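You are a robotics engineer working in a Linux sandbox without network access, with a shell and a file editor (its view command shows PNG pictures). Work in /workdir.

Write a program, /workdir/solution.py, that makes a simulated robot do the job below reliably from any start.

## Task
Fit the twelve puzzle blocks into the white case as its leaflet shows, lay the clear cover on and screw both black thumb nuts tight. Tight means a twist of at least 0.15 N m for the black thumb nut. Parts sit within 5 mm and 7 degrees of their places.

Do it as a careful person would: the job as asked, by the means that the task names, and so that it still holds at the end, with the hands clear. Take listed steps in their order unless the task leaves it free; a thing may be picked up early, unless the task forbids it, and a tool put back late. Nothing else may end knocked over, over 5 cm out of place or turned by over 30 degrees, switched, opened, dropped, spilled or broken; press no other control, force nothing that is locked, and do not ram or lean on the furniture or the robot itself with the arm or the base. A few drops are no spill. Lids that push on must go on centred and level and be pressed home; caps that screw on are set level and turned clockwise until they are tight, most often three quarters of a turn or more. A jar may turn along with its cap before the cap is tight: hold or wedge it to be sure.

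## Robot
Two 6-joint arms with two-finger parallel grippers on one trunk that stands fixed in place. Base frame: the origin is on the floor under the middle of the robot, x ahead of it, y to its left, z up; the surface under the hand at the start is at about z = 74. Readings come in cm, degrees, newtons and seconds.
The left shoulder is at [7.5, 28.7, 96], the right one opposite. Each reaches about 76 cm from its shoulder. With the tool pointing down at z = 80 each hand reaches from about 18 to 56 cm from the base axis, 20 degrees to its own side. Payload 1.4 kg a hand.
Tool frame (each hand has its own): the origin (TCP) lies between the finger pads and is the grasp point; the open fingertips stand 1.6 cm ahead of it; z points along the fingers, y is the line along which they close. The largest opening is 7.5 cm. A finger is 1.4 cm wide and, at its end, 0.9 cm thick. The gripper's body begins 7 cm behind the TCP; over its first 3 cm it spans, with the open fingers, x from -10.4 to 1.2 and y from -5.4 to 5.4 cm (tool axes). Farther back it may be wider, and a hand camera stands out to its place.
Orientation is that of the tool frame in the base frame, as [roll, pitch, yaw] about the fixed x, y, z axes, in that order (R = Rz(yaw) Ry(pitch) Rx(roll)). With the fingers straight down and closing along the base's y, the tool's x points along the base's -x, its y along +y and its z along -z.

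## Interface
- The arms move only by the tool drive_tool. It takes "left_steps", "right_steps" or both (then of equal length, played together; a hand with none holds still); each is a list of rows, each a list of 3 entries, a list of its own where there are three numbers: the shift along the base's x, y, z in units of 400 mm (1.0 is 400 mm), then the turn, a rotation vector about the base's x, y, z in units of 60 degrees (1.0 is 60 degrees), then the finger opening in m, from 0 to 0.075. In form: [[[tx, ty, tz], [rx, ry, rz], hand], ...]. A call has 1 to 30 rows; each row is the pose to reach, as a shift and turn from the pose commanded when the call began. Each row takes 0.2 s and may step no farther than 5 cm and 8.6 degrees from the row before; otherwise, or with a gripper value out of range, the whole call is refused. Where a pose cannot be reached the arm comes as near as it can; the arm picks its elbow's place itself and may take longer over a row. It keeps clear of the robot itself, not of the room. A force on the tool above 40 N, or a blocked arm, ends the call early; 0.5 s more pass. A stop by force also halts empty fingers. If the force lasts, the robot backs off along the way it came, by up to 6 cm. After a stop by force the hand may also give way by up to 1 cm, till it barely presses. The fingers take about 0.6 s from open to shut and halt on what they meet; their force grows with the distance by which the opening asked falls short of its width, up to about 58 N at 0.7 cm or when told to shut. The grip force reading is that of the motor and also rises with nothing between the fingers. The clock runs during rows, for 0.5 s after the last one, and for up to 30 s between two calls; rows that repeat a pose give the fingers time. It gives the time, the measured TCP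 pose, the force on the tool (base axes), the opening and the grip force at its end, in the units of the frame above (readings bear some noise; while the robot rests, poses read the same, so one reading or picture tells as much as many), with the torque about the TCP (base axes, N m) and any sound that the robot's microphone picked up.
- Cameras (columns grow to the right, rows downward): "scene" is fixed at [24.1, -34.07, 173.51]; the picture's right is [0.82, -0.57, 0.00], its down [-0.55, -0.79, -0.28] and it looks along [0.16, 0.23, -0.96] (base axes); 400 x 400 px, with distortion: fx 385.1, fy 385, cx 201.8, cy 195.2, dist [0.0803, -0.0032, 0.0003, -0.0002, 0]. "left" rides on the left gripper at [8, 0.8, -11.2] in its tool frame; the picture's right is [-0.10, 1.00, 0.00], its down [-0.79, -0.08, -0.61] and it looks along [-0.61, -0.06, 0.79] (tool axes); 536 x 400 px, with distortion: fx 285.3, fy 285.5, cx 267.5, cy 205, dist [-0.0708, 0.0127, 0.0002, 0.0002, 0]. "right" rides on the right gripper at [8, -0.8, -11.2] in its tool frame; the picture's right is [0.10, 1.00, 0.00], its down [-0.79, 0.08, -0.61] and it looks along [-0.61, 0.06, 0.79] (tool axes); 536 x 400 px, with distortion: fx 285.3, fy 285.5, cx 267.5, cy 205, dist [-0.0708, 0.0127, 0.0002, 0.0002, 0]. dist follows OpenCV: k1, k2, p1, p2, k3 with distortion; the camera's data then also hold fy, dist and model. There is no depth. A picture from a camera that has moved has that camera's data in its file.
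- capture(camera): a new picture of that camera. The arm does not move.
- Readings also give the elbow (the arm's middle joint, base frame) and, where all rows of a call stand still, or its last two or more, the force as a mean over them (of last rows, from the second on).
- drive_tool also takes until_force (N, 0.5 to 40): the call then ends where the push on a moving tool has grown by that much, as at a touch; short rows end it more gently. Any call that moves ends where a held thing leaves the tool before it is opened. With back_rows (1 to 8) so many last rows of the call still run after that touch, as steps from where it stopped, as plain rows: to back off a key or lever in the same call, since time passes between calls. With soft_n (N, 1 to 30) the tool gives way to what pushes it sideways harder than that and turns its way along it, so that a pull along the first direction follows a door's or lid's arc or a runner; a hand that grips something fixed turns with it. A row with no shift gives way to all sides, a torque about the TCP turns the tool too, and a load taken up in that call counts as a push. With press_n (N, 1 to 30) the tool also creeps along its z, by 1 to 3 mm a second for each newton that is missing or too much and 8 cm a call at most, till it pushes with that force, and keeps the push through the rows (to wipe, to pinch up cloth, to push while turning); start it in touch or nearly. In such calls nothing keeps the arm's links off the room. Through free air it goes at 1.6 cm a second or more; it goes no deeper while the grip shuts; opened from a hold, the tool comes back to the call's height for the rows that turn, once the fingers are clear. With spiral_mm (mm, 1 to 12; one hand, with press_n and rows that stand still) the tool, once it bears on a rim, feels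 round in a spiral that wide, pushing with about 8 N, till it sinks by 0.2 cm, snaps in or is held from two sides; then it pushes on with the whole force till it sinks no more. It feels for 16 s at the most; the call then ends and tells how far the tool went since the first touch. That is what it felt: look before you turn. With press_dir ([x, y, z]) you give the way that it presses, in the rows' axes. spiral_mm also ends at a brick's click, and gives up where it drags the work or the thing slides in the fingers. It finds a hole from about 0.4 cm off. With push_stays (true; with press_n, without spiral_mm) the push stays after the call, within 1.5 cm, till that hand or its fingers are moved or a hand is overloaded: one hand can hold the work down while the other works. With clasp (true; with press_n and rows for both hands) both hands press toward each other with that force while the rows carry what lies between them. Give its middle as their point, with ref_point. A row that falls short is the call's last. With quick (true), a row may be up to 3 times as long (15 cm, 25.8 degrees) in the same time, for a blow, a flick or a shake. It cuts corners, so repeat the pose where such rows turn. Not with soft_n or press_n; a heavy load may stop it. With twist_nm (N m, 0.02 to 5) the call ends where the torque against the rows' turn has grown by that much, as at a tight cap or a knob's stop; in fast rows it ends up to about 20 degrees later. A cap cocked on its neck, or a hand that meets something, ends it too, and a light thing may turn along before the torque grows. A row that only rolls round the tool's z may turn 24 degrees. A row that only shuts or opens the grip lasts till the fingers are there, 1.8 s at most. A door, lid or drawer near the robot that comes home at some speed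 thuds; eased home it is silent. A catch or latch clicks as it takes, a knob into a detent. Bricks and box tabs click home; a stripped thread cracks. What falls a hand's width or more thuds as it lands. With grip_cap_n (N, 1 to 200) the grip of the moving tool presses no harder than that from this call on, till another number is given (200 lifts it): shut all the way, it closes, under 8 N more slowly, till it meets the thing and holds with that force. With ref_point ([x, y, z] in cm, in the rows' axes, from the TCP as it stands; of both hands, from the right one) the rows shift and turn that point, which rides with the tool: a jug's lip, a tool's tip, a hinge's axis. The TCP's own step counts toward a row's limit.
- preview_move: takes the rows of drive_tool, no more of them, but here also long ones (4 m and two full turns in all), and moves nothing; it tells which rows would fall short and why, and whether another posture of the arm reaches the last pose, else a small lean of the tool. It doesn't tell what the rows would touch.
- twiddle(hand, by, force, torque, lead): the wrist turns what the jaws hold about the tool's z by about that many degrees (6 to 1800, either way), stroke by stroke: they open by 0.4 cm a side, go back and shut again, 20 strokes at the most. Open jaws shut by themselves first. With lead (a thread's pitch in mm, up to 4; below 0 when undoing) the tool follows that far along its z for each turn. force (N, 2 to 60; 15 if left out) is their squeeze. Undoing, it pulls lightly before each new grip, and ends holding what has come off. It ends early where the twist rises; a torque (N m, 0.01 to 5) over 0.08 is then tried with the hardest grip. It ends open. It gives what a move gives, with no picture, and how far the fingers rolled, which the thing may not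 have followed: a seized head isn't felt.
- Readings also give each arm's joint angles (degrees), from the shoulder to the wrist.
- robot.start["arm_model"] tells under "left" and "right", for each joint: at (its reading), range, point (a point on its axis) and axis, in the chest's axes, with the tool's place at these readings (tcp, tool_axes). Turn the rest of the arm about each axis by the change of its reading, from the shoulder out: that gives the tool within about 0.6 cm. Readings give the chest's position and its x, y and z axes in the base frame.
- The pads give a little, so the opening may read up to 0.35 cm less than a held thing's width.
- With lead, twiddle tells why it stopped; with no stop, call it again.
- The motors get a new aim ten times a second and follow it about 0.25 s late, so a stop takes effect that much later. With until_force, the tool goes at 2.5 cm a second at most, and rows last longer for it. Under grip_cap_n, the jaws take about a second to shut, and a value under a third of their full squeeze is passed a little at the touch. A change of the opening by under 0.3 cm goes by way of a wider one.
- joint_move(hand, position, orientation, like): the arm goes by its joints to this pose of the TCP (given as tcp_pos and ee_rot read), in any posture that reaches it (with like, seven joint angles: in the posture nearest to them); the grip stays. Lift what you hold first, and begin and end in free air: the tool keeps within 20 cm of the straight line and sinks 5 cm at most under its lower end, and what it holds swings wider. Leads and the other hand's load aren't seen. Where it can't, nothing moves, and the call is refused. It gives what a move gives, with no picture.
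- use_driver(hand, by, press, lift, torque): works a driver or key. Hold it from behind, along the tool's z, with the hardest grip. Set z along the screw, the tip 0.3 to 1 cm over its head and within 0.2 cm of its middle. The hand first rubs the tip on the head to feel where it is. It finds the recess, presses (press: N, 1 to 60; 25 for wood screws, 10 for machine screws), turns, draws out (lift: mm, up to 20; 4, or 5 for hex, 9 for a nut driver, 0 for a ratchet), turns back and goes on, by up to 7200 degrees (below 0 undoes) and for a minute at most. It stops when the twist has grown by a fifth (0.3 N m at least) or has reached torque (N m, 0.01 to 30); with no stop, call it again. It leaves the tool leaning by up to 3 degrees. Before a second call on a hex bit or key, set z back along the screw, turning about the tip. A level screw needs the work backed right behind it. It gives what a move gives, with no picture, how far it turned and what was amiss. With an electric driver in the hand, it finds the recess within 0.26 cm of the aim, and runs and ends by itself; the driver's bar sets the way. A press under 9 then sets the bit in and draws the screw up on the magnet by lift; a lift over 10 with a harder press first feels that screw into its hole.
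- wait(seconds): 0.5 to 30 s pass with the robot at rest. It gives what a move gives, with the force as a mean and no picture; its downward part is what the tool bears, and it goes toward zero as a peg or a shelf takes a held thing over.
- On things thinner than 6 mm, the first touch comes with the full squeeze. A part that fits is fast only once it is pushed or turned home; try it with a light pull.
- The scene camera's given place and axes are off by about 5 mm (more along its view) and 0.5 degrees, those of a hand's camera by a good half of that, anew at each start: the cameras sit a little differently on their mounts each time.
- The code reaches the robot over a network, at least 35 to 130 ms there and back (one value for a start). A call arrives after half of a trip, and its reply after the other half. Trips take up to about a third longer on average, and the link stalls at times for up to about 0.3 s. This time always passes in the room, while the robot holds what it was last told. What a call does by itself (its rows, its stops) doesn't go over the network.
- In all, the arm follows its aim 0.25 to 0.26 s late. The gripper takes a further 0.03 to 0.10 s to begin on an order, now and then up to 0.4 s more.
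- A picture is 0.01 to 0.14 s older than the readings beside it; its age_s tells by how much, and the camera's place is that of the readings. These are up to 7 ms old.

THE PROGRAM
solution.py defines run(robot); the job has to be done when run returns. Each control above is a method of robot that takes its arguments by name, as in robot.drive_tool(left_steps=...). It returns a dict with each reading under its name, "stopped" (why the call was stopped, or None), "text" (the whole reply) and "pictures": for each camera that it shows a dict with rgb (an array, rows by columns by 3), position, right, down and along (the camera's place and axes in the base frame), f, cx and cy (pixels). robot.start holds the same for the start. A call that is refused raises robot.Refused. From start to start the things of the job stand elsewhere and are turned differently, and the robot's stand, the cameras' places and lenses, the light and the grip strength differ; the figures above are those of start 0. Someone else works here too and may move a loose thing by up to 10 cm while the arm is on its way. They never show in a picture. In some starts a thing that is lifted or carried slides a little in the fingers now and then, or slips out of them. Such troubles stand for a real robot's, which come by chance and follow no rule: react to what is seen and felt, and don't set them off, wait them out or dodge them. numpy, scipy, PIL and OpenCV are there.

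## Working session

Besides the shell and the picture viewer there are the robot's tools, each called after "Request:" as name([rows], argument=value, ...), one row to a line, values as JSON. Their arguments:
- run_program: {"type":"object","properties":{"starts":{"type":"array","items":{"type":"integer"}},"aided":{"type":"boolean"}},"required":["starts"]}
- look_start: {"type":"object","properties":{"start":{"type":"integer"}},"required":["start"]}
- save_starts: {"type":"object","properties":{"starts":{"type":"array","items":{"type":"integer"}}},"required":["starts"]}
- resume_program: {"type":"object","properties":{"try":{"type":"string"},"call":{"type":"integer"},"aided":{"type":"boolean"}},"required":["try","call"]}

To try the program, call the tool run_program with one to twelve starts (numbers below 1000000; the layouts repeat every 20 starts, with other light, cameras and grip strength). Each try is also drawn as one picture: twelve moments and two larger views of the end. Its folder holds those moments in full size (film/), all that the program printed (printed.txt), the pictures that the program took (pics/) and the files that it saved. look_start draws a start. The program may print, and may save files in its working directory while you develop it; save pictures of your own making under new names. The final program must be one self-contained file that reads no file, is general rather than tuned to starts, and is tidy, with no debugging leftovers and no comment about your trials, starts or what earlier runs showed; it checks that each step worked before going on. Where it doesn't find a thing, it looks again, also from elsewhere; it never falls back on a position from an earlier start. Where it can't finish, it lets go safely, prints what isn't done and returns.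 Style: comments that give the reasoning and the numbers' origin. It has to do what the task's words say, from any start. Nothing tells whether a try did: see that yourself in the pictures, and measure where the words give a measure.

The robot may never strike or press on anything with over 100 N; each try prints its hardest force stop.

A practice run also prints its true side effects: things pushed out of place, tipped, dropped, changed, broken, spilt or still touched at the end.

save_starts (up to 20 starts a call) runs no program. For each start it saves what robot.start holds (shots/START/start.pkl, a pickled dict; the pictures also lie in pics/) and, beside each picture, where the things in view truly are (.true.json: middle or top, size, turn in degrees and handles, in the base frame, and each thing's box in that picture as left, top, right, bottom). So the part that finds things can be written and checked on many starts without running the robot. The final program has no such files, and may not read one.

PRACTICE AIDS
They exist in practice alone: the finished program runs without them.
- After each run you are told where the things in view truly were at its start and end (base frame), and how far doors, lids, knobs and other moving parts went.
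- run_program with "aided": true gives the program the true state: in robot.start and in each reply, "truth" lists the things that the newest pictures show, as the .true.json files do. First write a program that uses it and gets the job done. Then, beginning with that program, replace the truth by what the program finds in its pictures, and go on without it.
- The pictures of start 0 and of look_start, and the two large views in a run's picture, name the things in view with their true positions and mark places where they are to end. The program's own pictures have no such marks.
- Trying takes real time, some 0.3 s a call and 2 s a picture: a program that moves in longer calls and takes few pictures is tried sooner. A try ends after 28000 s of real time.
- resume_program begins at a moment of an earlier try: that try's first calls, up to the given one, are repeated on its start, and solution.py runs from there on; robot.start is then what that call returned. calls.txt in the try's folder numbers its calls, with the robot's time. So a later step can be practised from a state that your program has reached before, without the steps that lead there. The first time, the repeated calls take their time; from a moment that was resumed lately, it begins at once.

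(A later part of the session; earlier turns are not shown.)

```bash
cd /workdir; cat s/d_world.py
```

```text
# ------------------------------------------------------------------------ what is known, and how well

class Thing:
    def __init__(self, name, shape, slot):
        self.name, self.shape, self.slot = name, shape, slot
        self.local = None       # pose in the base frame or, while it is held, in the tool frame
        self.holder = None
        self.sure = False       # it was where expected in the last picture that should show it
        self.flat = True        # known to lie level on what carries it
        self.fallen = False     # it may have toppled, and has yet to be examined
        self.in_case = False

    @property
    def pose(self):
        return self.holder.pose @ self.local if self.holder else self.local

    @property
    def toppled(self):
        return isinstance(self.shape, Block) and lean(self.pose) > 60


class World:
    """Kalman filter over the errors of both arms and the poses of all things."""

    def __init__(self, arms):
        self.arms = arms
        shapes = {**BLOCKS, 'case': CASE, 'cover': COVER, 'first nut': NUT, 'second nut': NUT}
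        n = len(Arm.SPREAD)
        for i, arm in enumerate(arms):
            arm.slot = slice(i * n, (i + 1) * n)
        self.things = {name: Thing(name, shape, slice(2 * n + 6 * i, 2 * n + 6 * i + 6))
                       for i, (name, shape) in enumerate(shapes.items())}
        self.case, self.cover = self.things['case'], self.things['cover']
        self.nuts = [thing for thing in self.things.values() if thing.shape is NUT]
        self.leaflet = self.bench = None
        self.P = np.diag(np.concatenate([Arm.SPREAD] * 2 + [np.zeros(6)] * len(shapes)) ** 2)

    def known(self):
        return [thing for thing in self.things.values() if thing.local is not None]

    def fixtures(self):
        if self.bench is None:
            return []
        leaning = pose(ry(LEAFLET_LEAN), 0)
        return [(LEAFLET, self.leaflet @ leaning), (NEXT_LEAFLET, self.bench @ leaning),
                (ROOM, self.bench)]

    def solids(self, without):
        """(shape, pose) of all that lies on the bench, but for some things."""
        return [(shape, thing.local) for thing in self.known() if thing not in without and not thing.holder
                for shape in ([COVER, COVER_PLATE] if thing.shape is COVER else [thing.shape])]

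    def resting(self, thing, T):
        """A pose, raised or lowered till the thing rests on what is under it by more than 3 mm."""
        points = apply(T, np.vstack([footprint(thing.shape), thing.shape.corners]))
        ground = np.full(len(points), TABLE)
        for shape, place in self.solids([thing]):
            if distance(place, T) < shape.radius + 11 * (thing is self.cover) + 6 and lean(place) < 30:
                local, (low, high) = apply(inverse(place), points)[:, None], shape.boxes.swapaxes(0, 1)
                over = ((local > low + 0.3) & (local < high - 0.3))[..., :2].all(2)
                ground = np.maximum(ground, (over * (place[2, 3] + high[:, 2])).max(1))
        return shifted(T, (ground - points[:, 2]).max() * UP)

    def change(self, x):
        for arm in self.arms:
            arm.errors += x[arm.slot]
        for thing in self.known():
            thing.local = nudged(thing.local, x[thing.slot])

    def reset(self, thing, local, shift, turn, flat=True):
        """Starts a thing afresh at a pose that is good to about that shift and turn."""
        thing.local, thing.flat = local, flat
        self.P[thing.slot], self.P[:, thing.slot] = 0, 0
        self.disturb(thing, shift, turn)

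    def refind(self, thing, local):
        """Starts a thing afresh where a search has found it. Fallen or at the case, it may lean."""
        if thing.holder:
            self.reset(thing, local, 0.2, 5, flat=False)
        elif thing is self.case:
            for other in self.loose():
                if other.in_case:
                    other.local = local @ inverse(thing.local) @ other.local
            thing.local = local
            self.disturb(thing, 3, 15)
        elif self.near_case(local[:3, 3]) or not thing.flat:
            self.reset(thing, local, 0.7, 10, flat=False)
            thing.fallen = isinstance(thing.shape, Block)
        else:
            self.reset(thing, local, 3, 15)

    def let_fall(self, thing, T):
        """Starts a thing afresh that has left the hand's control near a pose."""
        thing.holder, thing.sure, thing.fallen = None, False, True
        thing.in_case = self.near_case(T[:3, 3], 0)
        self.reset(thing, self.resting(thing, level(*T[:3, 3], heading(T))), 3, 20, flat=False)

    def put_in_case(self, thing, height, shift, turn, flat=False):
        """Starts a thing afresh, level at a height in the case, whose errors it then shares."""
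        place = level(*thing.pose[:2, 3], TABLE + height, heading(thing.pose))
        thing.holder, thing.in_case = None, True
        self.reset(thing, place, 0, 0, flat)
        link = self.carried(thing)
        self.P[thing.slot] = link @ self.P[self.case.slot]
        self.P[:, thing.slot] = self.P[:, self.case.slot] @ link.T
        self.disturb(thing, shift, turn)

    def screwed(self, nut, depth):
        """A nut has been turned by as much as takes it that far down, if it has followed."""
        nut.local = shifted(nut.local, -depth * UP)
        self.P[nut.slot, nut.slot][2, 2] += depth ** 2

    def carried(self, thing):
        """How a twist of the case moves a thing in it."""
        link = np.eye(6)
        link[:3, 3:] = np.cross((thing.local - self.case.local)[:3, 3], np.eye(3))
        return link

    def freedom(self, thing):
        """The ways in which a thing can move, as columns of twists over the whole state."""
        G = np.zeros((len(self.P), 6))
        G[thing.slot] = np.eye(6)
        if thing is self.case:
            for other in self.known():
                if other.in_case and not other.holder:
                    G[other.slot] = self.carried(other)
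        return G * ([1, 1, 0, 0, 0, not thing.shape.is_round] if thing.flat else 1)

    def disturb(self, thing, shift, turn):
        G = self.freedom(thing) * np.repeat([shift, np.radians(turn)], 3)
        self.P += G @ G.T

    def arm_moved(self, arm, q):
        """What the arm's error model misses stays the same only over some 15 degrees of travel."""
        kept = 0.9 * np.exp(-np.linalg.norm(q - arm.q_seen) / 15)
        arm.q_seen = q
        rest = slice(arm.slot.stop - 6, arm.slot.stop)
        arm.errors[-6:] *= kept
        self.P[rest] *= kept
        self.P[:, rest] *= kept
        self.P[rest, rest] += np.diag((1 - kept ** 2) * Arm.SPREAD[-6:] ** 2)

    def take_survey(self, views):
        """First goes by the things' patches of colour alone, which is good to a few pixels.

        Edges are far better, but with the arms still unknown they would be taken for one another.
        """
        for view in views:
            self.arm_moved(view.arm, view.q)
            fit = Fit(self, view)
            fit.take_finds(self.search(view, fit), rough=True)
            fit.commit()
        self.P *= 4
        for view in views:
            self.observe(view)

    def observe(self, view):
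        """Takes in a picture by its edges, and searches it for things that are not in their places."""
        arm = view.arm
        self.arm_moved(arm, view.q)
        fit = Fit(self, view)
        fit.follow_edges((8, 5, 3, 2))
        # When most things seem to have moved, it is the arm that is not where it was thought.
        missed = [thing for thing in fit.missed if thing.sure and not thing.holder]
        if len(missed) > max(1, len([thing for thing in fit.confirmed if not thing.holder])):
            self.P[arm.slot, arm.slot] += np.diag(0.3 * Arm.SPREAD) ** 2
            fit.confirmed, fit.missed, fit.x[:] = [], self.loose(), 0
            fit = self.try_finds(fit, self.search(view, fit), rough=True)
        found = self.search(view, fit)
        for thing in fit.missed:
            if thing.holder:
                found[thing] = self.search_in_hand(view, fit, thing)
        if found:
            fit = self.try_finds(fit, found)
        fit.commit()

    def try_finds(self, fit, found, rough=False):
        """The fit with those finds that the edges bear out."""
        P, before = self.P.copy(), {thing: (thing.local, thing.flat) for thing in self.things.values()}
        while True:
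            trial = Fit(self, fit.view)
            trial.x[:] = fit.x
            trial.take_finds(found, rough)
            trial.follow_edges((10, 7, 5, 3, 2))
            wrong = [thing for thing in trial.fresh if thing not in trial.confirmed]
            if not wrong:
                return trial
            self.P = P.copy()
            for thing, (local, flat) in before.items():
                thing.local, thing.flat = local, flat
            found = {thing: T for thing, T in found.items() if thing not in wrong}

    def loose(self):
        return [thing for thing in self.things.values() if not thing.holder]

    def near_case(self, point, beyond=3.0):
        return self.bench is not None and (
            np.abs(apply(inverse(self.case.local), point))[:2] < CASE.high[:2] + beyond).all()

    def within_bench(self, point):
        if self.bench is None:
            return 15 < point[0] < 85 and abs(point[1]) < 55
        x, y, _ = point - self.bench[:3, 3]
        return -38 < x < 17 and abs(y) < 40 and not (x > 1 and abs(point[1] - self.leaflet[1, 3]) < 20)

    def search(self, view, fit):
        """Looks all over a picture for unconfirmed things; gives a rough pose for each that is there."""
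        camera, best = fit.camera(), {}
        # A thing that is trusted to be elsewhere needs a clear match, and is not sought in the case.
        # So do the black ones, as dark corners of the room score up to 0.8.
        wanted = {thing: 0.81 if fit.trusts(thing) or thing.shape.colour == BLACK and not thing.in_case
                  else 0.55 if thing is self.case else 0.68
                  for thing in self.loose() if thing not in fit.confirmed
                  and not (fit.trusts(thing) and (thing.in_case or thing.shape.colour > BLUE))}
        for colour in {thing.shape.colour for thing in wanted}:
            likeness = fit.unexplained(colour)
            shapes = list(dict.fromkeys(thing.shape for thing in self.loose()
                                        if thing.shape.colour == colour and thing not in fit.confirmed))
            if colour == WHITE:
                hits = [match(view, camera, likeness, shapes, np.array([38, 0, TABLE]), 24, 0.4)]
            else:
                # Part of the handle would pass for a nut, so black patches count only whole.
                hits = [match(view, camera, likeness, shapes, np.r_[middle[:2], TABLE + height], 2, 0.2)
                        for middle, area in blobs(view, camera, likeness > 0, TABLE + 1, colour == BLACK)
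                        if 4 < area < 60 and self.within_bench(middle)
                        for height in ((0, FLOOR, BOSS) if self.near_case(middle) else (0,))]
            for score, shape, T in sorted(hits, key=lambda hit: -hit[0]):
                owners = [t for t in wanted if t.shape is shape and t not in best and score > wanted[t]]
                if owners and all(distance(other, T) > 2.3 for other in best.values()):
                    best[min(owners, key=lambda t: 6 if t.local is None else distance(t.local, T))] = T
        return best

    def search_fallen(self, thing, sights):
        """The pose at which a thing best fills its patches in some (view, camera, likeness), or None.

        It may lie on top of others or lean on them, and a block may have toppled.
        """
        shape = thing.shape

        def score(T, transform=np.asarray):
            return sum(view.cover(transform(likeness), shape, inverse(camera) @ T)
                       for view, camera, likeness in sights)

        def placed(T, sight):
            # Whatever height it rests at, it has to stay on the same line of sight.
            return self.resting(thing, shifted(T, sight * (self.resting(thing, T) - T)[2, 3] / sight[2]))

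        def refined(T, tries):
            def moved(twist):
                return self.resting(thing, nudged(T, twist))
            # An outline hardly shows a small lean, so each degree of it has to gain some pixels.
            return moved(climb(lambda twist: score(moved(twist)) - 300 * np.linalg.norm(twist[3:5]),
                               np.zeros(6), [0.3, 0.3, 0, 0.1, 0.1, 0.1], tries))

        starts = []
        for stance in [level(0, 0, 0, yaw) @ stance for stance in shape.stances for yaw in (0, 180)]:
            hits = [(match(view, camera, likeness, [shape], middle - 1.5 * UP, 2.5, 0.2, stance)[2], camera)
                    for view, camera, likeness in sights
                    for middle, area in blobs(view, camera, likeness > 0, TABLE + 1.5, False)
                    if 3 < area < 60 and np.linalg.norm(middle - thing.local[:3, 3]) < 14]
            # Upright, it is also tried leaning each way by 25 degrees.
            for tilt in [(0, 0), *circle(0.44, 4)] if stance[2, 2] == 1 else [(0, 0)]:
                poses = [placed(nudged(T, np.r_[0, 0, 0, tilt, 0]), (camera - T)[:3, 3])
                         for T, camera in hits]
                starts += sorted(poses, key=score)[-1:]
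        if not starts:
            return None
        better = [refined(T, 200) for T in sorted(starts, key=score)[-8:]]
        note('stances', [(round(lean(T)), round(score(T))) for T in sorted(better, key=score)])
        best = max((refined(T, 500) for T in sorted(better, key=score)[-3:]), key=score)
        note('fallen', thing.name, best[:3, 3], 'lean %.0f' % lean(best), best[:2, 2], score(best), score(best, np.abs))
        return best if score(best) > max(0.6 * score(best, np.abs), 300) else None

    @staticmethod
    def search_in_hand(view, fit, thing):
        """A rough pose for a thing that has slid or swung between the pads."""
        likeness, to_camera = fit.unexplained(thing.shape.colour), inverse(view.arm.mount)

        def slid(slide):
            x, z, swing, turn = slide
            turned = shifted(thing.local @ level(0, 0, 0, turn), -TIP * UP)
            return pose(ry(swing), (x, 0, z + TIP)) @ turned

        return slid(climb(lambda slide: view.cover(likeness, thing.shape, to_camera @ slid(slide)),
                          np.zeros(4), [0.5, 0.3, 15, 8], 800))


class Fit:
    """The update of the filter by one picture: x is the change to the state, found by iterating."""

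    def __init__(self, world, view):
        self.world, self.view, self.arm = world, view, view.arm
        self.x = np.zeros(len(world.P))
        self.confirmed, self.missed, self.fresh = [], [], []
        self.solution = None

    def tool(self, step=0):
        return self.arm.true_pose(self.view.q, self.arm.errors + self.x[self.arm.slot] + step)

    def camera(self):
        return self.tool() @ self.arm.mount

    def in_camera(self, thing, camera):
        frame = self.arm.mount if thing.holder else camera
        return inverse(frame) @ nudged(thing.local, self.x[thing.slot])

    def bodies(self):
        """The things that may be in the picture, and their poses in the camera's frame."""
        camera, near = self.camera(), {}
        for thing in self.world.known():
            if thing.holder in (None, self.arm):
                T = self.in_camera(thing, camera)
                room = T[2, 3] + 2 * thing.shape.radius + 3 * (thing.shape is COVER) * thing.shape.radius
                if abs(T[0, 3]) < 1.1 * room and abs(T[1, 3]) < 0.8 * room and T[2, 3] < 65:
                    near[thing] = T
        return near

    def solve(self, near, body, place, normal, offset, weight, scale):
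        """One Gauss-Newton step on offsets in the picture that are good to about scale pixels."""
        world, arm = self.world, self.arm
        tool = self.tool()
        camera = tool @ arm.mount
        g = self.view.gradients(place, normal) @ camera[:3, :3].T
        lever = place @ camera[:3, :3].T
        by_errors = np.array([gap(camera, self.tool(step) @ arm.mount) * 1e4
                              for step in np.eye(len(arm.errors)) * 1e-4]).T
        J = np.zeros((len(g), len(self.x)))
        J[:, arm.slot] = -np.c_[g, np.cross(lever, g)] @ by_errors
        for i, (thing, T) in enumerate(near.items()):
            own = body == i
            axes = tool[:3, :3] if thing.holder else np.eye(3)
            moment = np.cross(lever[own] - camera[:3, :3] @ T[:3, 3], g[own])
            J[own, thing.slot] = np.c_[g[own] @ axes, moment @ axes]
            if thing.holder:
                J[own, arm.slot] = 0
        # Any thing may have been bumped or have slid in the fingers. Each is first allowed a jump;
        # that allowance then shrinks to the jump that the edges really ask for, mostly to nothing.
        G = np.hstack([world.freedom(thing) * np.repeat([1, 1 / thing.shape.radius], 3)
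                       for thing in near])
        jump = np.full(len(near), 0.3)
        used = np.nonzero(J.any(0))[0]
        J, target, residual = J[:, used], offset + J @ self.x, offset
        for i in range(7):
            w = weight / (0.6 * scale) ** 2 / (1 + (residual / (scale * (0.8 if i < 2 else 0.4))) ** 2) ** 2
            H, spread = J.T @ (w[:, None] * J), np.repeat(jump ** 2, 6)
            P = world.P + (G * spread) @ G.T
            gain = np.linalg.inv(np.eye(len(used)) + H @ P[np.ix_(used, used)])
            pull = gain @ (J.T @ (w * target))
            self.x = P[:, used] @ pull
            residual = target - J @ self.x[used]
            jump = np.sqrt(0.01 ** 2 + ((spread * (pull @ G[used])).reshape(-1, 6) ** 2).sum(1) / 2)
        self.solution = P - P[:, used] @ gain @ H @ P[used]
        return residual

    def trusts(self, thing):
        return thing in self.confirmed or thing.sure and thing not in self.missed

    def unexplained(self, colour):
        """The likeness to a colour, with the trusted things of that colour blanked out."""
        likeness = self.view.likeness(colour)
        likeness[self.view.silhouette([apply(T, hull) for thing, T in self.bodies().items()
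                                       if thing.shape.colour == colour and self.trusts(thing)
                                       for hull in thing.shape.hulls], 3)] = 0
        return likeness

    def sight_of(self, thing):
        """(view, camera, likeness) for a thing, which others may hide or, by their colour, mimic."""
        likeness = self.view.likeness(thing.shape.colour)
        for other, T in self.bodies().items():
            if other is not thing and (other.sure or other.in_case):
                hulls = other.shape.hulls[other is self.world.case:]        # its floor hides nothing
                alike = other.shape.colour == thing.shape.colour
                over = self.view.silhouette([apply(T, hull) for hull in hulls], 2 * alike)
                likeness[over] = likeness[over].clip(0, not alike)
        return self.view, self.camera(), likeness

    def take_finds(self, found, rough=False):
        """Brings the state to where a search has found things. Rough: rather by moving the arm."""
        world, camera, again = self.world, self.camera(), {}
        for thing, T in found.items():
            if not thing.holder:
                like = -90 if thing.local is None else heading(thing.local)
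                turn = like - heading(T)
                T = T @ level(0, 0, 0, turn if thing.shape.is_round else
                              turn - wrap(turn, thing.shape.period))
                again[thing] = inverse(camera) @ T
            if not (rough and thing.local is not None and distance(T, thing.local) < 10
                    and angle_between(T, thing.local) < 30):
                self.fresh.append(thing)
                world.refind(thing, T)
                self.x[thing.slot] = 0
        if not rough or not again:
            return
        # The corners of each find are drawn to the pixels at which they were found.
        corners = [np.repeat(grid(*np.c_[t.shape.low, t.shape.high]).reshape(-1, 3), 2, 0) for t in again]
        goal = np.vstack([self.view.project(apply(T, c)) for T, c in zip(again.values(), corners)])
        body, normal = np.repeat(np.arange(len(again)), 16), np.tile(np.eye(2), (8 * len(again), 1))
        for scale in 80, 30, 15, 15:
            camera = self.camera()
            near = {thing: self.in_camera(thing, camera) for thing in again}
            place = np.vstack([apply(T, c) for T, c in zip(near.values(), corners)])
            offset = ((goal - self.view.project(place)) * normal).sum(1)
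            self.solve(near, body, place, normal, offset, np.full(len(body), (scale / 15) ** 2), scale)

    def follow_edges(self, reaches):
        """Fits all edges, seeking ever nearer, and sorts the things into confirmed and missed."""
        self.missed = []
        for reach in reaches:
            near = self.bodies()
            if not near:
                return
            camera = self.camera()
            edges = Edges(self.view, [(thing.shape, T) for thing, T in near.items()],
                          [(shape, inverse(camera) @ T) for shape, T in self.world.fixtures()[:2]],
                          camera[2, :3], reach)
            if not len(edges.body):
                return
            data = edges.body, edges.place, edges.normal, edges.offset
            residual = self.solve(near, *data, edges.weight, reach)
        good = (edges.weight > 0) & (np.abs(residual) < 1.5)
        self.confirmed = []
        note_support = self.support = {}
        for i, thing in enumerate(near):
            own = (edges.body == i) & edges.telling
            if own.sum() >= 10:
                note_support[thing] = good[own].mean(), own.sum()
                expected = thing not in self.fresh and (thing.sure or thing.holder or thing.in_case)
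                needed = 0.6 if expected or thing is self.world.case else 0.75
                # A toppled block turns its shaded faces up and its rounded edges to the camera.
                needed -= 0.2 * (expected and thing.toppled)
                (self.confirmed if good[own].mean() > needed else self.missed).append(thing)
        doubtful = [i for i, thing in enumerate(near) if thing not in self.confirmed]
        weight = edges.weight * ~np.isin(edges.body, doubtful)
        if weight.any():
            edges.offset[:] = residual
            self.solve(near, *data, weight, reach)
        else:
            self.x[:], self.solution = 0, None

    def commit(self):
        world = self.world
        if self.solution is not None:
            world.P = (self.solution + self.solution.T) / 2
            world.change(self.x)
        for thing in self.confirmed:
            thing.sure = True
        for thing in self.missed:
            thing.sure = False
        for thing in self.fresh:
            thing.in_case = (thing is not world.case and not thing.holder
                             and world.near_case(thing.local[:3, 3], 0))
```

```bash
cd /workdir; cat s/g_job.py
```

```text
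# --------------------------------------------------------------------------- looking and handling

# First looks of the left arm (x, y, z, yaw, tilt, opening); the right one mirrors them. They are
# high and near enough to clear the leaflet and the rack wherever those stand, and they vary all
# joints, which shows up the errors of each.
FIRST_LOOKS = [(24, 22, 97, 0, 0, 7.5), (26, 6, 97, -15, 0, 1.5), (39, 2, 94, 50, 0, 7.5),
               (41, 22, 95, 10, 0, 1.5), (38, 19, 93, -85, 12, 7.5), (41, 10, 91, -10, 18, 4.0)]
FINGERTIPS = np.array([[0, -1.5, TIP], [0, 1.5, TIP]])


class Worker:
    """The skills that do not depend on what is being built. One arm works while the other waits."""

    def __init__(self, robot):
        self.arms = [Arm(robot, 'left'), Arm(robot, 'right')]
        self.world = World(self.arms)
        self.case, self.things = self.world.case, self.world.things
        self.active = self.grasp = self.attempt = None
        self.failed = []        # (thing, arm, grasp) that led to trouble
        self.pokes = collections.defaultdict(list)              # by block: the ways that were tried
        self.sides = itertools.cycle((0, 30, -30, 15, -15))     # so that no search repeats the last

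    @property
    def load(self):
        return next((thing for thing in self.things.values() if thing.holder), None)

    def travel(self, arm, goal, opening=None):
        """Goes to a tool pose through free air, drawing up and back as far as need be."""
        if self.active is not arm:
            self.park()
        self.active, arm.lead = arm, USUAL_LEAD
        opening = arm.aimed_opening if opening is None else opening
        path = Obstacles(self.world, arm).route(arm, goal, max(opening, arm.opening), self.load)
        if path is None:
            raise Trouble('there is no free way for the %s arm' % arm.side)
        arm.follow(path, opening)

    def park(self):
        if self.active:
            self.travel(self.active, parking(self.active, self.world.bench))
        self.active = None

    def look(self, arm):
        view = arm.picture()
        view.hide_hand()
        self.world.observe(view)
        return view

    def survey(self):
        """Finds the errors of the arms and cameras, and what lies where."""
        views, turn = [], next(self.sides) / 3
        for arm in self.arms:
            arm.slide(parking(arm, None), 3)
        for arm, side in zip(self.arms, (1, -1)):
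            own = []
            for x, y, z, yaw, tilt, opening in FIRST_LOOKS:
                arm.swing(tool_at(x, side * y, z, side * (yaw + turn), tilt), opening)
                own.append(arm.picture())
            arm.swing(parking(arm, None))
            arm.adapt_to(own)
            views.append(own)
        views = [view for pair in zip(*views) for view in pair]
        self.world.take_survey(views)
        if self.case.local is None:
            raise Exhausted('the case was not found')
        self.world.leaflet, self.world.bench = find_bench(views, self.case.local)
        for arm in self.arms:
            arm.swing(parking(arm, self.world.bench))
        return True

    def find(self, thing):
        """Looks over the bench, from where the thing was last, till it is found."""
        spots = apply(self.world.bench, grid((7, -8, -24), (29, -29, 14, -14, 0), [0]).reshape(-1, 3))
        spots = [spot for spot in spots if self.world.within_bench(spot)]
        if thing.local is not None:
            last = thing.local[:3, 3]
            spots = [last] * 3 + sorted(spots, key=lambda spot: np.linalg.norm(spot - last))
        for n, spot in enumerate(2 * spots):
            # What three looks have not shown where it was may well have toppled there.
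            gone = n == 3 and not thing.sure and thing.local is not None
            if thing.fallen or gone and thing is not self.case:
                self.examine(thing)
            if thing.sure:
                return
            self.look_at(spot, next(self.sides))
        if not thing.sure:
            raise Exhausted('the %s was not found' % thing.name)

    def examine(self, thing):
        """Finds out how a thing lies that may have fallen. That takes pictures from several sides."""
        sights = []
        for side in next(self.sides) / 3 + np.array([0, 45, -45]):
            view = self.look_at(thing.local[:3, 3], side)
            sights += [Fit(self.world, view).sight_of(thing)] if view else []
        found = self.world.search_fallen(thing, sights)
        thing.sure, thing.fallen = found is not None, False
        if thing.sure:
            thing.in_case = self.world.near_case(found[:3, 3], 0)
            flat = lean(found) < 8 and found[2, 3] < TABLE + 0.35
            self.world.reset(thing, level(*found[:2, 3], TABLE, heading(found)) if flat else found,
                             0.15, 3, flat)

    def look_at(self, spot, side):
        """Takes a picture, from about that side, with a spot just clear of the shut fingers."""
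        shape, leaflet = self.world.fixtures()[0]
        turns = sorted((0, 15, -15, 30, -30, 50, -50), key=lambda turn: abs(turn - side))
        for arm in sorted(self.arms, key=lambda arm: np.linalg.norm(spot - SHOULDERS[arm.side])):
            obstacles = Obstacles(self.world, arm)
            azimuth = bearing(spot - SHOULDERS[arm.side])
            for away, turn, tilt in itertools.product((25, 33), turns, (5, 18, 30)):
                R = tool_at(0, 0, 0, azimuth + turn, tilt)[:3, :3]
                eye = spot - away * R @ ry(-20) @ UP
                tool = pose(R, eye - R @ arm.mount[:3, 3])
                hidden = cast([(shape, shifted(leaflet, -eye))], (spot - eye)[None])[0][0] < 1
                if not hidden and strain(arm, tool) < 2 \
                        and obstacles.clearance(arm, arm.joints_for(tool), tool, 0) > 1.9:
                    self.travel(arm, tool, 0.3)
                    return self.look(arm)
        return None

    def line_up(self, arm, target, points, within, check):
        """Lands till some points on the tool are near enough to where they would be at target()."""
        for attempt in range(5):
            arm.land(target())
            self.look(arm)
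            check()
            note('lined', 10 * (arm.pose - target())[:3, 3], 'miss %.2f' % (10 * arm.miss(target(), points())))
            if arm.miss(target(), points()) < within * 1.25 ** attempt:
                return
        raise Trouble('the %s hand could not be lined up' % arm.side)

    def come_down_on(self, arm, thing, hold, depth, opening):
        """Brings the tool to a pose in a thing's frame at which the fingers go that deep down it."""
        def above(height):
            return shifted(thing.local @ hold, height * UP)

        def check():
            if not thing.sure or distance(thing.local, planned) > 1 \
                    or angle_between(thing.local, planned) > 10 and not thing.shape.is_round:
                raise Trouble('the %s is not where it was' % thing.name)

        planned = thing.local
        self.travel(arm, above(depth + 3.7), opening)
        self.look(arm)
        check()
        self.line_up(arm, lambda: above(depth + 0.7), lambda: FINGERTIPS, 0.14, check)
        arm.lower(above(0))
        note('down', 10 * (arm.pose - above(0))[:3, 3])

    def drag(self, arm, thing, tool, way):
        hold = inverse(thing.local) @ tool
        self.come_down_on(arm, thing, hold, 0.7, 0)
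        arm.lower(shifted(thing.local @ hold, way), 0.3)
        note('dragged', 10 * (arm.pose - shifted(thing.local @ hold, way))[:3, 3], arm.force)
        self.world.let_fall(thing, shifted(thing.local, way))
        arm.slide(shifted(arm.pose, 4 * UP), 0.7)
        self.look(arm)

    def pick(self, arm, thing, grasp):
        self.grasp, self.attempt = grasp, (thing, arm, grasp)
        self.come_down_on(arm, thing, grasp.tool, grasp.depth, grasp.opening)
        goal = thing.local @ grasp.tool
        # Friction now and then leaves the hand up to 5 mm high, which is most of its bite.
        if (arm.pose - goal)[2, 3] > 0.2:
            arm.lead = arm.lead - np.r_[min((arm.pose - goal)[2, 3], 0.5) * UP, 0, 0, 0]
            arm.lower(goal)
            note('lower', 10 * (arm.pose - goal)[:3, 3])
        if (arm.pose - goal)[2, 3] > 0.5:
            thing.fallen = True
            raise Trouble('the fingers did not get down round the %s' % thing.name)
        lying = inverse(arm.pose) @ thing.local
        arm.grip(0)
        note('gripped %.2f' % arm.opening)
        if not grasp.holds(arm.opening):
            thing.fallen = True
            raise Trouble('the %s was not gripped' % thing.name)
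        # The pads centre the thing between them and square it up.
        local = pose(grasp.tool[:3, :3].T, lying[:3, 3])
        local[1, 3] = inverse(grasp.tool)[1, 3]
        thing.holder, rise = arm, 2.8 + 1.5 * thing.in_case
        thing.in_case = False
        self.world.reset(thing, local, 0.08, 1, flat=False)
        arm.slide(shifted(arm.pose, rise * UP), 0.7)
        self.look(arm)

    def let_go(self, arm, askew=False):
        """Opens no more than it takes, so the fingers touch no neighbour, and rises."""
        arm.grip(min(self.grasp.release, arm.opening + 0.8))
        if askew:
            arm.slide(drawn_back(arm.pose), 0.4)
        arm.slide(shifted(arm.pose, 3.8 * UP), 0.7)
        self.look(arm)

    def set_down(self, arm, thing, spot):
        def above(height):
            return shifted(leaving(thing, spot), height * UP)

        self.travel(arm, above(2.5))
        self.look(arm)
        arm.land(above(1))
        arm.lower(above(-0.05))
        left, thing.holder = thing.pose, None
        if lean(left) > 15:
            self.world.let_fall(thing, left)
        else:
            self.world.reset(thing, level(*left[:2, 3], TABLE, heading(left)), 0.2, 2)
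        self.let_go(arm, thing.fallen)

    def fetch(self, thing, goals):
        """Picks a thing up in a way that suits one of its goals in the case; gives arm and goal."""
        for _ in range(7):
            self.find(self.case)
            self.find(thing)
            if thing.toppled:
                self.right(thing)
                continue
            move = Planner(self.world, thing, self.failed).next_move(
                [self.case.local @ goal for goal in goals])
            if move is None:
                self.bring_within_reach(thing)
                continue
            arm, grasp, target, final = move
            goal = inverse(self.case.local) @ target
            note('MOVE', thing.name, arm.side, 'w %.1f yaw %d tilt %d' % (grasp.width, grasp.yaw, grasp.tilt), None if final else target[:2, 3])
            self.pick(arm, thing, grasp)
            if final:
                return arm, goal
            self.set_down(arm, thing, target)
        raise Exhausted('the %s could not be brought into a hold that suits its place' % thing.name)

    def right(self, block):
        """Turns a toppled block a quarter turn toward upright."""
        planner = Planner(self.world, block, self.failed)
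        hold = planner.any_hold(block.local)
        note('RIGHT', block.name, round(lean(block.local)), hold and (hold[0].side, hold[1].tilt))
        if hold is None:
            return self.bring_within_reach(block)
        arm, grasp = hold
        self.pick(arm, block, grasp)
        return self.set_down(arm, block, planner.resting_place(arm))

    def bring_within_reach(self, wanted):
        """Drags a thing that cannot be gripped where it lies, or else clears what is in the way."""
        move = Planner(self.world, wanted).any_drag()
        if move:
            note('MOVE', wanted.name, move[0].side, 'w 0 yaw %d tilt %d' % (bearing(-move[2]), round(180 - lean(move[1]))), 'drag', move[2])
            return self.drag(move[0], wanted, *move[1:])
        others = [thing for thing in self.world.known() if thing not in (wanted, self.case)
                  and not thing.in_case and distance(thing.local, wanted.local) < 25]
        others.sort(key=lambda thing: distance(thing.local, wanted.local))
        # It may take more than one; the nearest of the fewest that would do goes first.
        for gone in [[thing] for thing in others] + [others[:n] for n in range(2, len(others) + 1)]:
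            freed = Planner(self.world, wanted, without=gone)
            if freed.any_hold(wanted.local) or freed.any_drag():
                for thing in gone:
                    planner = Planner(self.world, thing, self.failed)
                    hold = planner.any_hold(thing.local)
                    if hold:
                        arm, grasp = hold
                        note('MOVE', thing.name, arm.side, 'w %.1f yaw %d tilt %d' % (grasp.width, grasp.yaw, grasp.tilt), 'aside')
                        self.pick(arm, thing, grasp)
                        return self.set_down(arm, thing, planner.resting_place(arm, wanted))
        wanted.fallen = True
        raise Trouble('the %s is out of reach' % wanted.name)

    def poke(self, block, start, way):
        """Pushes a block with the shut fingertips: from a point in the case's frame, by a shift in it.

        False if there is no room for that, or if it has been tried often enough.
        """
        def tool(hold, shift):
            return self.case.local @ shifted(hold, start + shift)

        # The fingers push with their flat front or with a side; their back is sloped.
        holds = {(turn, tilt): pose(R, -R @ [0, 0, TIP]) for turn in (180, 90, -90) for tilt in (0, 12, 22)
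                 for R in [tool_at(0, 0, 0, bearing(way) + turn, tilt)[:3, :3]]}
        tried = self.pokes[block]

        def guess(arm, angles):
            return (angles[1] / 12) ** 2 + 2 * tried.count((arm, angles))

        def cost(arm, angles):
            first, last = tool(holds[angles], 0), tool(holds[angles], way * [1, 1, 0])
            room = min(Obstacles(self.world, arm, without).clearance(arm, backward(arm.side, T), T, 0)
                       for without, T in (([], first), ([block], last)))
            return guess(arm, angles) + strain(arm, first) if room > 0.1 else np.inf

        _, best = cheapest(list(itertools.product(self.arms, holds)), guess, cost)
        if best is None or len(tried) == 4:
            return False
        tried.append(best)
        arm, hold = best[0], holds[best[1]]
        note('POKE', arm.side, start, way)
        self.travel(arm, tool(hold, 3.5 * UP), 0)
        self.look(arm)
        self.line_up(arm, lambda: tool(hold, 1.5 * UP), lambda: FINGERTIPS / 3, 0.1, lambda: None)
        arm.lower(tool(hold, 0))
        arm.lower(tool(hold, way), 0.1)
        # Friction leaves the hand a millimetre or two short.
        for _ in range(3 if way[:2].any() else 0):
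            short = (tool(hold, way) - arm.pose)[:3, 3] @ self.case.local[:3, :3] @ unit(way)
            note('short %.2f' % (10 * short))
            if short < 0.04:
                break
            arm.lead = arm.lead + np.r_[self.case.local[:3, :3] @ unit(way) * 0.8 * short, 0, 0, 0]
            arm.lower(tool(hold, way), 0.1)
        arm.lower(tool(hold, 0.3 * UP))
        arm.slide(shifted(arm.pose, 3.5 * UP), 0.7)
        self.look(arm)
        return True

    def recover(self):
        """After trouble, gets back to empty hands in free air."""
        arm, thing = self.active, self.load
        if arm is None:
            return
        if thing and not self.grasp.holds(arm.opening):
            self.world.let_fall(thing, thing.pose)
        if not self.load and arm.aimed_opening < arm.opening - 0.3:
            arm.grip(arm.opening + 0.8)
        if arm.pose[2, 3] < TABLE + 6:
            arm.slide(shifted(arm.pose, 3.5 * UP), 0.7)
        self.look(arm)
        if self.load:
            self.set_down(arm, thing, Planner(self.world, thing).resting_place(arm))
            # Edges hardly show a shift along a long thing, so it is looked at afresh.
            thing.fallen = True

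    def withdraw(self):
        """Ends with empty hands, drawn back. What has no better place is let down where it is."""
        for _ in range(3):
            try:
                self.recover()
                self.park()
                return
            except Trouble as trouble:
                print('Withdrawing is held up, as %s.' % trouble)
            arm, thing = self.active, self.load
            if thing:
                with contextlib.suppress(Trouble):
                    on_bench = shifted(arm.pose, (TABLE - thing.pose[2, 3]) * UP)
                    arm.follow(arm.line_to(on_bench, 0.4), until_force=10)
                thing.local, thing.holder = thing.pose, None
            with contextlib.suppress(Trouble):
                arm.grip(arm.opening + 1)
                arm.slide(shifted(arm.pose, 4 * UP), 0.7)
```

```bash
cd /workdir; cat s/h_job.py s/e_arm.py
```

```text
# ------------------------------------------------------------------------------------- the job

# A nut slips 6 mm onto its stud and then takes six turns of 1 mm. Once it bears on the cover, the
# twist grows by about 0.01 N m a degree, and a stop on twist comes up to 10 degrees late.
NUT_START = STUD_TOP - 0.6
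TWIST = 0.25


class Job(Worker):
    def tool_for(self, thing, goal, height=0.0):
        """Where the tool has to be to hold a thing that high over a place in the case."""
        return shifted(self.case.local @ goal @ inverse(thing.local), height * UP)

    def in_case_frame(self, thing):
        return inverse(self.case.local) @ thing.pose

    def off_goal(self, thing, goals):
        """How far a thing's corners are from the nearest of its goals: (sideways, upward) at most."""
        shape, T = COVER_PLATE if thing.shape is COVER else thing.shape, self.in_case_frame(thing)
        if shape.is_round:
            goals = [level(*goal[:3, 3], heading(T)) for goal in goals]
        return min((np.linalg.norm(offsets[:, :2], axis=1).max(), offsets[:, 2].max()) for goal in goals
                   for offsets in [apply(T, shape.corners) - apply(goal, shape.corners)])

    def put_in(self, thing, goals, rim, points, slack):
        """Fetches a thing and lowers it to one of its goals, as far as the fingers may go.

        It can first touch something at rim above the goal. Its points are what has to line up.
        """
        def check():
            if not (thing.sure and self.case.sure):
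                raise Trouble('the %s or the case was lost from sight' % thing.name)

        arm, goal = self.fetch(thing, goals)
        for _ in range(2):
            self.travel(arm, self.tool_for(thing, goal, rim + 2))
            self.look(arm)
            check()
            self.line_up(arm, lambda: self.tool_for(thing, goal, rim + 0.35),
                         lambda: apply(thing.local, points), 0.07, check)
            lowest = Obstacles(self.world, arm).lowest(arm, self.tool_for(thing, goal), self.grasp.release)
            if lowest > rim - 0.4:
                raise Trouble('the %s has slid too far in the fingers' % thing.name)
            arm.lower(self.tool_for(thing, goal, lowest - 0.1 * (lowest == 0)))
            for shake in 0.2, 0.35, 0:
                self.look(arm)
                note('in hand', thing.name, 'lowest %.1f' % (10 * lowest), self.twist_off(thing, goal), 'F', arm.force)
                if self.off_goal(thing, [goal])[1] < lowest + slack:
                    self.world.put_in_case(thing, goal[2, 3], 0.15, 2)
                    self.let_go(arm)
                    note('PLACED', thing.name, thing.sure, self.twist_off(thing, goal))
                    return
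                if not shake or lean(self.in_case_frame(thing)) > 8:
                    break
                arm.shake(shake)
            arm.slide(shifted(arm.pose, (rim + 1.5 - lowest) * UP), 0.7)
            self.look(arm)
        raise Trouble('the %s did not go in' % thing.name)

    def persist(self, step):
        """Repeats a step till it reports that nothing is left to do, putting up with some trouble."""
        tries, troubled = 20, False
        while tries > 0:
            try:
                if troubled:
                    self.recover()
                troubled = False
                if step():
                    return
                tries -= 1
            except Trouble as trouble:
                print('Held up, as %s.' % trouble)
                note('TROUBLE', trouble)
                self.failed += [self.attempt] if self.attempt else []
                self.attempt, troubled, tries = None, True, tries - trouble.weight
        raise Trouble('a step kept failing')

    # ---- the blocks

    def bulges(self, block):
        """Where a block in the case stands out of its cells: (how far, its place, the way out)."""
        home = min(places_for(block.shape), key=lambda goal: self.off_goal(block, [goal]))
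        T, found = self.in_case_frame(block), []
        for point, normal in block.shape.sides:
            there, normal = apply(home, point), home[:3, :3] @ normal
            found.append(((apply(T, point) - there) @ normal, there, normal))
        return sorted(found, key=lambda bulge: -bulge[0])

    def fit_block(self, block):
        """One step toward having a block in its place. True if it already is."""
        goals = places_for(block.shape)
        self.find(block)
        aside, proud = self.off_goal(block, goals)
        if aside < 1.3 and proud < 0.25 and lean(block.local) < 30:
            if not block.flat:
                self.world.put_in_case(block, FLOOR, 0.07, 1, flat=True)
            # The next block's lead-in pushes aside what is up to 2 mm in its way.
            for bulge, there, out in self.bulges(block):
                # The fingers stay over the wall's top, unless that would tip a single row of cells.
                height = 1.1 if np.ptp(block.shape.cells @ out[:2]) > 1 else 0.5
                # The fingertips begin 8 mm off the block; they are about 1 cm through.
                if bulge > 0.19 and self.poke(block, there + (bulge + 1.3) * out + height * UP,
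                                              -(bulge + 0.78) * out):
                    return False
            if aside < 0.45:
                return True
        elif aside < 0.6 and proud < 1.2:
            T = self.in_case_frame(block)
            tops = apply(T, np.c_[block.shape.cells, np.full(5, BLOCK_HEIGHT)])
            if self.poke(block, tops[tops[:, 2].argmax()] + 0.6 * UP, -(proud + 1.8) * UP):
                return False
        self.put_in(block, goals, BLOCK_HEIGHT, block.shape.corners, 0.35)
        return False

    def fit_blocks(self, blocks):
        """One step toward having the last block in as well. The others may have been pushed aside."""
        self.find(blocks[-1])
        # If it has fallen into the case, it hides others and has to be seen to first.
        return all(map(self.fit_block, blocks[::-1] if blocks[-1].in_case else blocks))

    # ---- the cover

    def lay_cover(self):
        cover, goals = self.world.cover, [level(0, 0, BOSS, yaw) for yaw in (0, 180)]
        self.find(cover)
        aside, proud = self.off_goal(cover, goals)
        if aside < 0.5 and proud < 0.6:
            return True
        self.put_in(cover, goals, STUD_TOP - BOSS, np.array([[STUD_X, 0, 0], [-STUD_X, 0, 0]]), 0.5)
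        return False

    # ---- the nuts

    def nut_on(self, stud):
        return next((nut for nut in self.world.nuts if nut.sure and nut.in_case
                     and np.linalg.norm(self.in_case_frame(nut)[:2, 3] - [stud, 0]) < 0.3), None)

    def screw_nut(self, stud):
        for nut in self.world.nuts:
            self.find(nut)
        nut = self.nut_on(stud)
        if nut:
            return self.tighten(nut, stud)
        nut = min((nut for nut in self.world.nuts if nut is not self.nut_on(-stud)),
                  key=lambda nut: nut.local[0, 3])
        self.put_in(nut, [level(stud, 0, NUT_START, yaw) for yaw in range(0, 360, 30)],
                    STUD_TOP - NUT_START, np.zeros((1, 3)), 0.3)
        return False

    def tighten(self, nut, stud):
        """Turns a nut clockwise, stroke by stroke, till two in a row are stopped by its twist."""
        arm, self.grasp, yaws = Planner(self.world, nut, self.failed).strokes()
        self.attempt = nut, arm, self.grasp

        def tool(yaw, hold, down=0.0):
            return level(*nut.local[:3, 3] - down * UP, yaw) @ hold

        def arc(yaws, hold, down=0.0):
            return [arm.joints_for(tool(yaw, hold, down)) for yaw in yaws]

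        hold, lift, stopped, stops = self.grasp.tool, 0.0, False, 0
        note('TURN', arm.side, yaws[0], yaws[-1], self.grasp.tilt)
        self.travel(arm, tool(yaws[0], hold, -4.5), self.grasp.opening)
        self.look(arm)
        self.line_up(arm, lambda: tool(yaws[0], hold, -1.6), lambda: FINGERTIPS, 0.14, lambda: None)
        arm.lower(tool(yaws[0], hold))
        for stroke in range(5000 // int(yaws[0] - yaws[-1]) + 4):
            self.look(arm)
            if self.nut_on(stud) is not nut:
                raise Trouble('the %s is not on its stud' % nut.name)
            height = self.in_case_frame(nut)[2, 3] - BOSS - PLATE
            if stops == 2:
                arm.slide(shifted(arm.pose, 4.5 * UP), 0.7)
                if height > 0.2:
                    raise Trouble('the %s has jammed above the cover' % nut.name)
                return True
            arm.grip(0)
            if not self.grasp.holds(arm.opening):
                raise Trouble('the %s was not gripped' % nut.name)
            # After pressing down, friction leaves the hand low, so it aims higher by as much. With
            # 3 mm lost the fingertips may drag on the cover, which feels just like a tight nut.
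            low = (tool(yaws[0], hold) - arm.pose)[2, 3]
            lift = np.clip(lift + 0.7 * low, 0, 1)
            # The case is loose and would turn along at 0.2 N m. Aiming 2 cm too low presses it on
            # the bench with 11 N, and it then stands 0.4 N m. The first stroke only finds the thread.
            down = 2.0 if stroke else 0.5
            held = inverse(level(*nut.local[:3, 3], yaws[0])) @ arm.pose
            held = pose(hold[:3, :3], held[:3, 3])
            arm.follow([arm.joints_for(tool(yaws[0], held, down * k / 3)) for k in (1, 2, 3)])
            turn = np.arange(yaws[0], yaws[0] - 60, -3)[1:] if stopped else yaws[1:]
            stopped = arm.turn(arc(turn, held, down), TWIST + 0.05 * stopped)
            stops = stops + (low < 0.3) if stopped else 0
            reached = yaws[0] + wrap(heading(arm.pose @ inverse(held)) - yaws[0] + 90) - 90
            note('stroke', stroke, 'height %.2f' % (10 * height), 'turned %.0f' % (yaws[0] - reached), stopped, 'low %.1f lift %.1f' % (10 * low, 10 * lift), 'M', arm.moment, 'F', arm.force)
            arm.follow(arc([reached], held))
            arm.grip(self.grasp.opening)
            self.world.disturb(self.case, 0.1, 1.5)
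            self.world.screwed(nut, (yaws[0] - reached) / 3600)
            arm.follow(arc([yaw for yaw in yaws[::-1] if yaw > reached] or yaws[:1], hold, -lift))
        raise Trouble('the %s does not get tight' % nut.name)

    def take_stock(self):
        for thing in self.things.values():
            self.find(thing)
        return True

    def steps(self):
        """(what it does, the step) in the order of the leaflet."""
        yield 'find the case', self.survey
        yield 'find all the parts', self.take_stock
        blocks = [self.things[letter] for letter in ORDER]
        for n, block in enumerate(blocks, 1):
            yield 'fit the ' + block.name, functools.partial(self.fit_blocks, blocks[:n])
        yield 'lay the cover on', self.lay_cover
        for stud, which in (STUD_X, 'first'), (-STUD_X, 'second'):
            yield 'screw the %s nut tight' % which, functools.partial(self.screw_nut, stud)


def run(robot):
    job = Job(robot)
    left = list(job.steps())
    try:
        while left:
            job.persist(left[0][1])
            left.pop(0)
            dump()
    except Trouble as trouble:
        print('Giving up, as %s. Not done: %s.' % (trouble, '; '.join(what for what, _ in left)))
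    finally:
        job.withdraw()
# ---------------------------------------------------------------------------------------- arms

# Friction holds a joint up to 0.4 degrees off its aim and lets go with a jump, so small corrections
# only hunt. But a landing repeats to about 0.5 mm if all joints come from the same side, and if it
# comes down at 2 mm a row; it then ends 3.3 mm high. All this was measured in free air.
WIND_UP = np.array([0.5, -1, -1.5, 1, 0.7, 0.7])
USUAL_LEAD = np.array([0, 0, -0.33, 0, 0, 0])


class Trouble(Exception):
    """A step did not work out as planned. Its weight is how many of the step's tries that uses up."""
    weight = 1


class Stopped(Trouble):
    """The robot ended a move early. That may have been a knock, which is not to be repeated often."""
    weight = 4


class Exhausted(Trouble):
    """A long search or a long series of tries was in vain."""
    weight = 8


class Arm:
    """One arm: its readings, what it was last told, and how far the readings are from the truth."""

    # Spread of the errors: each joint's zero, the sag of the links under their weight, the pose of
    # the shoulder and of the gripper, and last what these miss in the present posture.
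    SPREAD = np.r_[[3.0] * 6, [0.7] * 4, [0.3] * 3, [0.007] * 3, [0.25] * 3, [0.005] * 3,
                   [0.06] * 3, [0.002] * 3]

    def __init__(self, robot, side):
        self.robot, self.side = robot, side
        self.errors = np.zeros(len(self.SPREAD))
        self.slot = self.bench_blueness = None
        self.read(robot.start)
        self.q_seen, self.commanded, self.lead = self.q, self.read_pose, USUAL_LEAD
        self.aimed_opening = float(np.clip(self.opening, 0, 7.5))
        camera = read_camera(robot.capture(camera=side)['pictures'][side])
        self.mount = self.told_mount = inverse(self.read_pose) @ camera

    def read(self, reply):
        roll, pitch, yaw = reply[self.side + '_ee_rot']
        self.read_pose = pose(rz(yaw) @ ry(pitch) @ rx(roll), reply[self.side + '_tcp_pos'])
        self.q = backward(self.side, self.read_pose)
        self.opening = reply[self.side + '_grip_width']
        note_force = self.force = np.array(reply[self.side + '_ft_force'])
        note_moment = self.moment = np.array(reply[self.side + '_moment'])

    def adapt_to(self, views):
        """Finds how the camera sits on the hand, and how the bench looks in its colour cast."""
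        self.mount = fit_mount(views, self.told_mount)
        bench = grid(np.arange(33, 53), np.arange(-26, 27), [TABLE])[:, :, 0]
        samples = []
        for view in views:
            view.hide_hand()
            camera = self.true_pose(view.q, self.errors) @ self.mount
            pixels = view.project(apply(inverse(camera), bench))
            samples.append(sample(view.blueness(), pixels)[view.labels_at(pixels) == BENCH])
        # The case, the cover and the leaflet are all bluer than the bench.
        self.bench_blueness = np.percentile(np.concatenate(samples), 30)

    @staticmethod
    def joint_errors(q, errors):
        upper, fore, wrist = np.sin(link_angles(q))
        return errors[:6] + [0, errors[6] * upper + errors[7] * fore, errors[8] * fore,
                             errors[9] * wrist, 0, 0]

    def mountings(self, errors):
        """The errors of the chain's foot and of its end, as poses to multiply it with."""
        shoulder = pose(np.eye(3), SHOULDERS[self.side])
        return nudged(shoulder, errors[10:16]) @ inverse(shoulder), nudged(np.eye(4), errors[16:22])

    def true_pose(self, q, errors):
        foot, end = self.mountings(errors)
        return nudged(foot @ forward(self.side, q + self.joint_errors(q, errors)) @ end, errors[22:])

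    @property
    def pose(self):
        return self.true_pose(self.q, self.errors)

    def joints_for(self, T):
        """The joint readings at which the tool is truly at T."""
        foot, end = self.mountings(self.errors)
        true = backward(self.side, inverse(foot) @ nudged(T, -self.errors[22:]) @ inverse(end))
        return true - self.joint_errors(true - self.errors[:6], self.errors)

    def picture(self):
        return View(self.robot.capture(camera=self.side)['pictures'][self.side], self)

    @property
    def aim(self):
        return backward(self.side, self.commanded)

    def play(self, aims, opening=None, **options):
        """Commands a list of joint angles, a row each."""
        if min(map(joint_margin, aims)) < min(0, joint_margin(self.aim) - 0.1):
            raise Trouble('the %s arm does not reach that far' % self.side)
        if opening is not None:
            self.aimed_opening = float(np.clip(opening, 0, 7.5))
        poses = [self.commanded]
        for q in aims:
            start, twist = poses[-1], gap(poses[-1], forward(self.side, q))
            # A row may step 5 cm and 8.6 degrees at most.
            n = int(max(np.linalg.norm(twist[:3]) / 4.8, np.degrees(np.linalg.norm(twist[3:])) / 8.3)) + 1
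            poses += [nudged(start, twist * (k + 1) / n) for k in range(n)]
        while len(poses) > 1:
            # A rotation vector tells the way round only for less than half a turn.
            turned = np.cumsum([angle_between(a, b) for a, b in zip(poses, poses[1:31])])
            steps = [gap(self.commanded, T) for T in poses[1:1 + np.sum(turned < 175)]]
            rows = [[(step[:3] / 40).tolist(), (np.degrees(step[3:]) / 60).tolist(),
                     self.aimed_opening / 100] for step in steps]
            try:
                reply = self.robot.drive_tool(**{self.side + '_steps': rows}, **options)
            except self.robot.Refused as refusal:
                raise Trouble('a move was refused (%s)' % refusal) from refusal
            self.read(reply)
            poses = poses[len(rows):]
            self.commanded = poses[0]
            if reply['stopped'] or 'out of reach' in reply['text']:
                self.commanded = self.read_pose
                if reply['stopped']:
                    raise Stopped('the %s arm was stopped (%s)' % (self.side, reply['stopped']))
                raise Trouble('the %s arm fell short' % self.side)

    def follow(self, path, opening=None, **options):
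        """Drives through joint angles, and rests at the last."""
        self.play([*path, path[-1]], opening, **options)

    def line_to(self, T, step=1.0, start=None):
        """Joint readings that take the tool to T along a straight line, step cm apart."""
        start = self.pose if start is None else start
        twist = gap(start, T)
        n = int(max(np.linalg.norm(twist[:3]), np.degrees(np.linalg.norm(twist[3:])) / 3) / step) + 1
        return [self.joints_for(nudged(start, twist * (k + 1) / n)) for k in range(n)]

    def slide(self, T, step):
        self.follow(self.line_to(T, step))

    def swing(self, T, opening=None):
        self.follow(joint_line(self.side, self.q, self.joints_for(T)), opening)

    def land(self, T):
        """Comes down the last centimetre to a pose in free air, and learns from what it misses."""
        top = shifted(nudged(T, self.lead), UP)
        q = self.joints_for(top)
        self.follow([q + WIND_UP] * 3 + [q] + self.line_to(shifted(top, -UP), 0.2, top))
        self.lead = self.lead + 0.6 * gap(self.pose, T)

    def lower(self, T, step=0.2):
        """Goes on from a landing, with the joints kept as taut as they are."""
        self.follow(self.line_to(nudged(T, self.lead), step, self.true_pose(self.aim, self.errors)))

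    def shake(self, radius):
        """Circles and twists about its aim, to free what has caught on an edge."""
        T = self.true_pose(self.aim, self.errors)
        self.follow([self.joints_for(nudged(T, size * radius * np.array(
            [np.cos(k), np.sin(k), 0, 0, 0, 0.1 * np.sin(0.6 * k)])))
            for k, size in enumerate(np.interp(range(20), (0, 3, 12, 19), (0.4, 1, 1, 0)))])

    def turn(self, path, twist):
        """Follows a path; True if it was ended by the twist growing that much."""
        try:
            self.follow(path, twist_nm=twist)
        except Stopped as stop:
            if 'torque' in str(stop):
                return True
            raise
        return False

    def miss(self, T, points):
        """How far sideways some points on the tool are from where they would be at T."""
        return np.linalg.norm((apply(T, points) - apply(self.pose, points))[:, :2], axis=1).max()

    def grip(self, opening):
        self.play([self.aim], opening)
```

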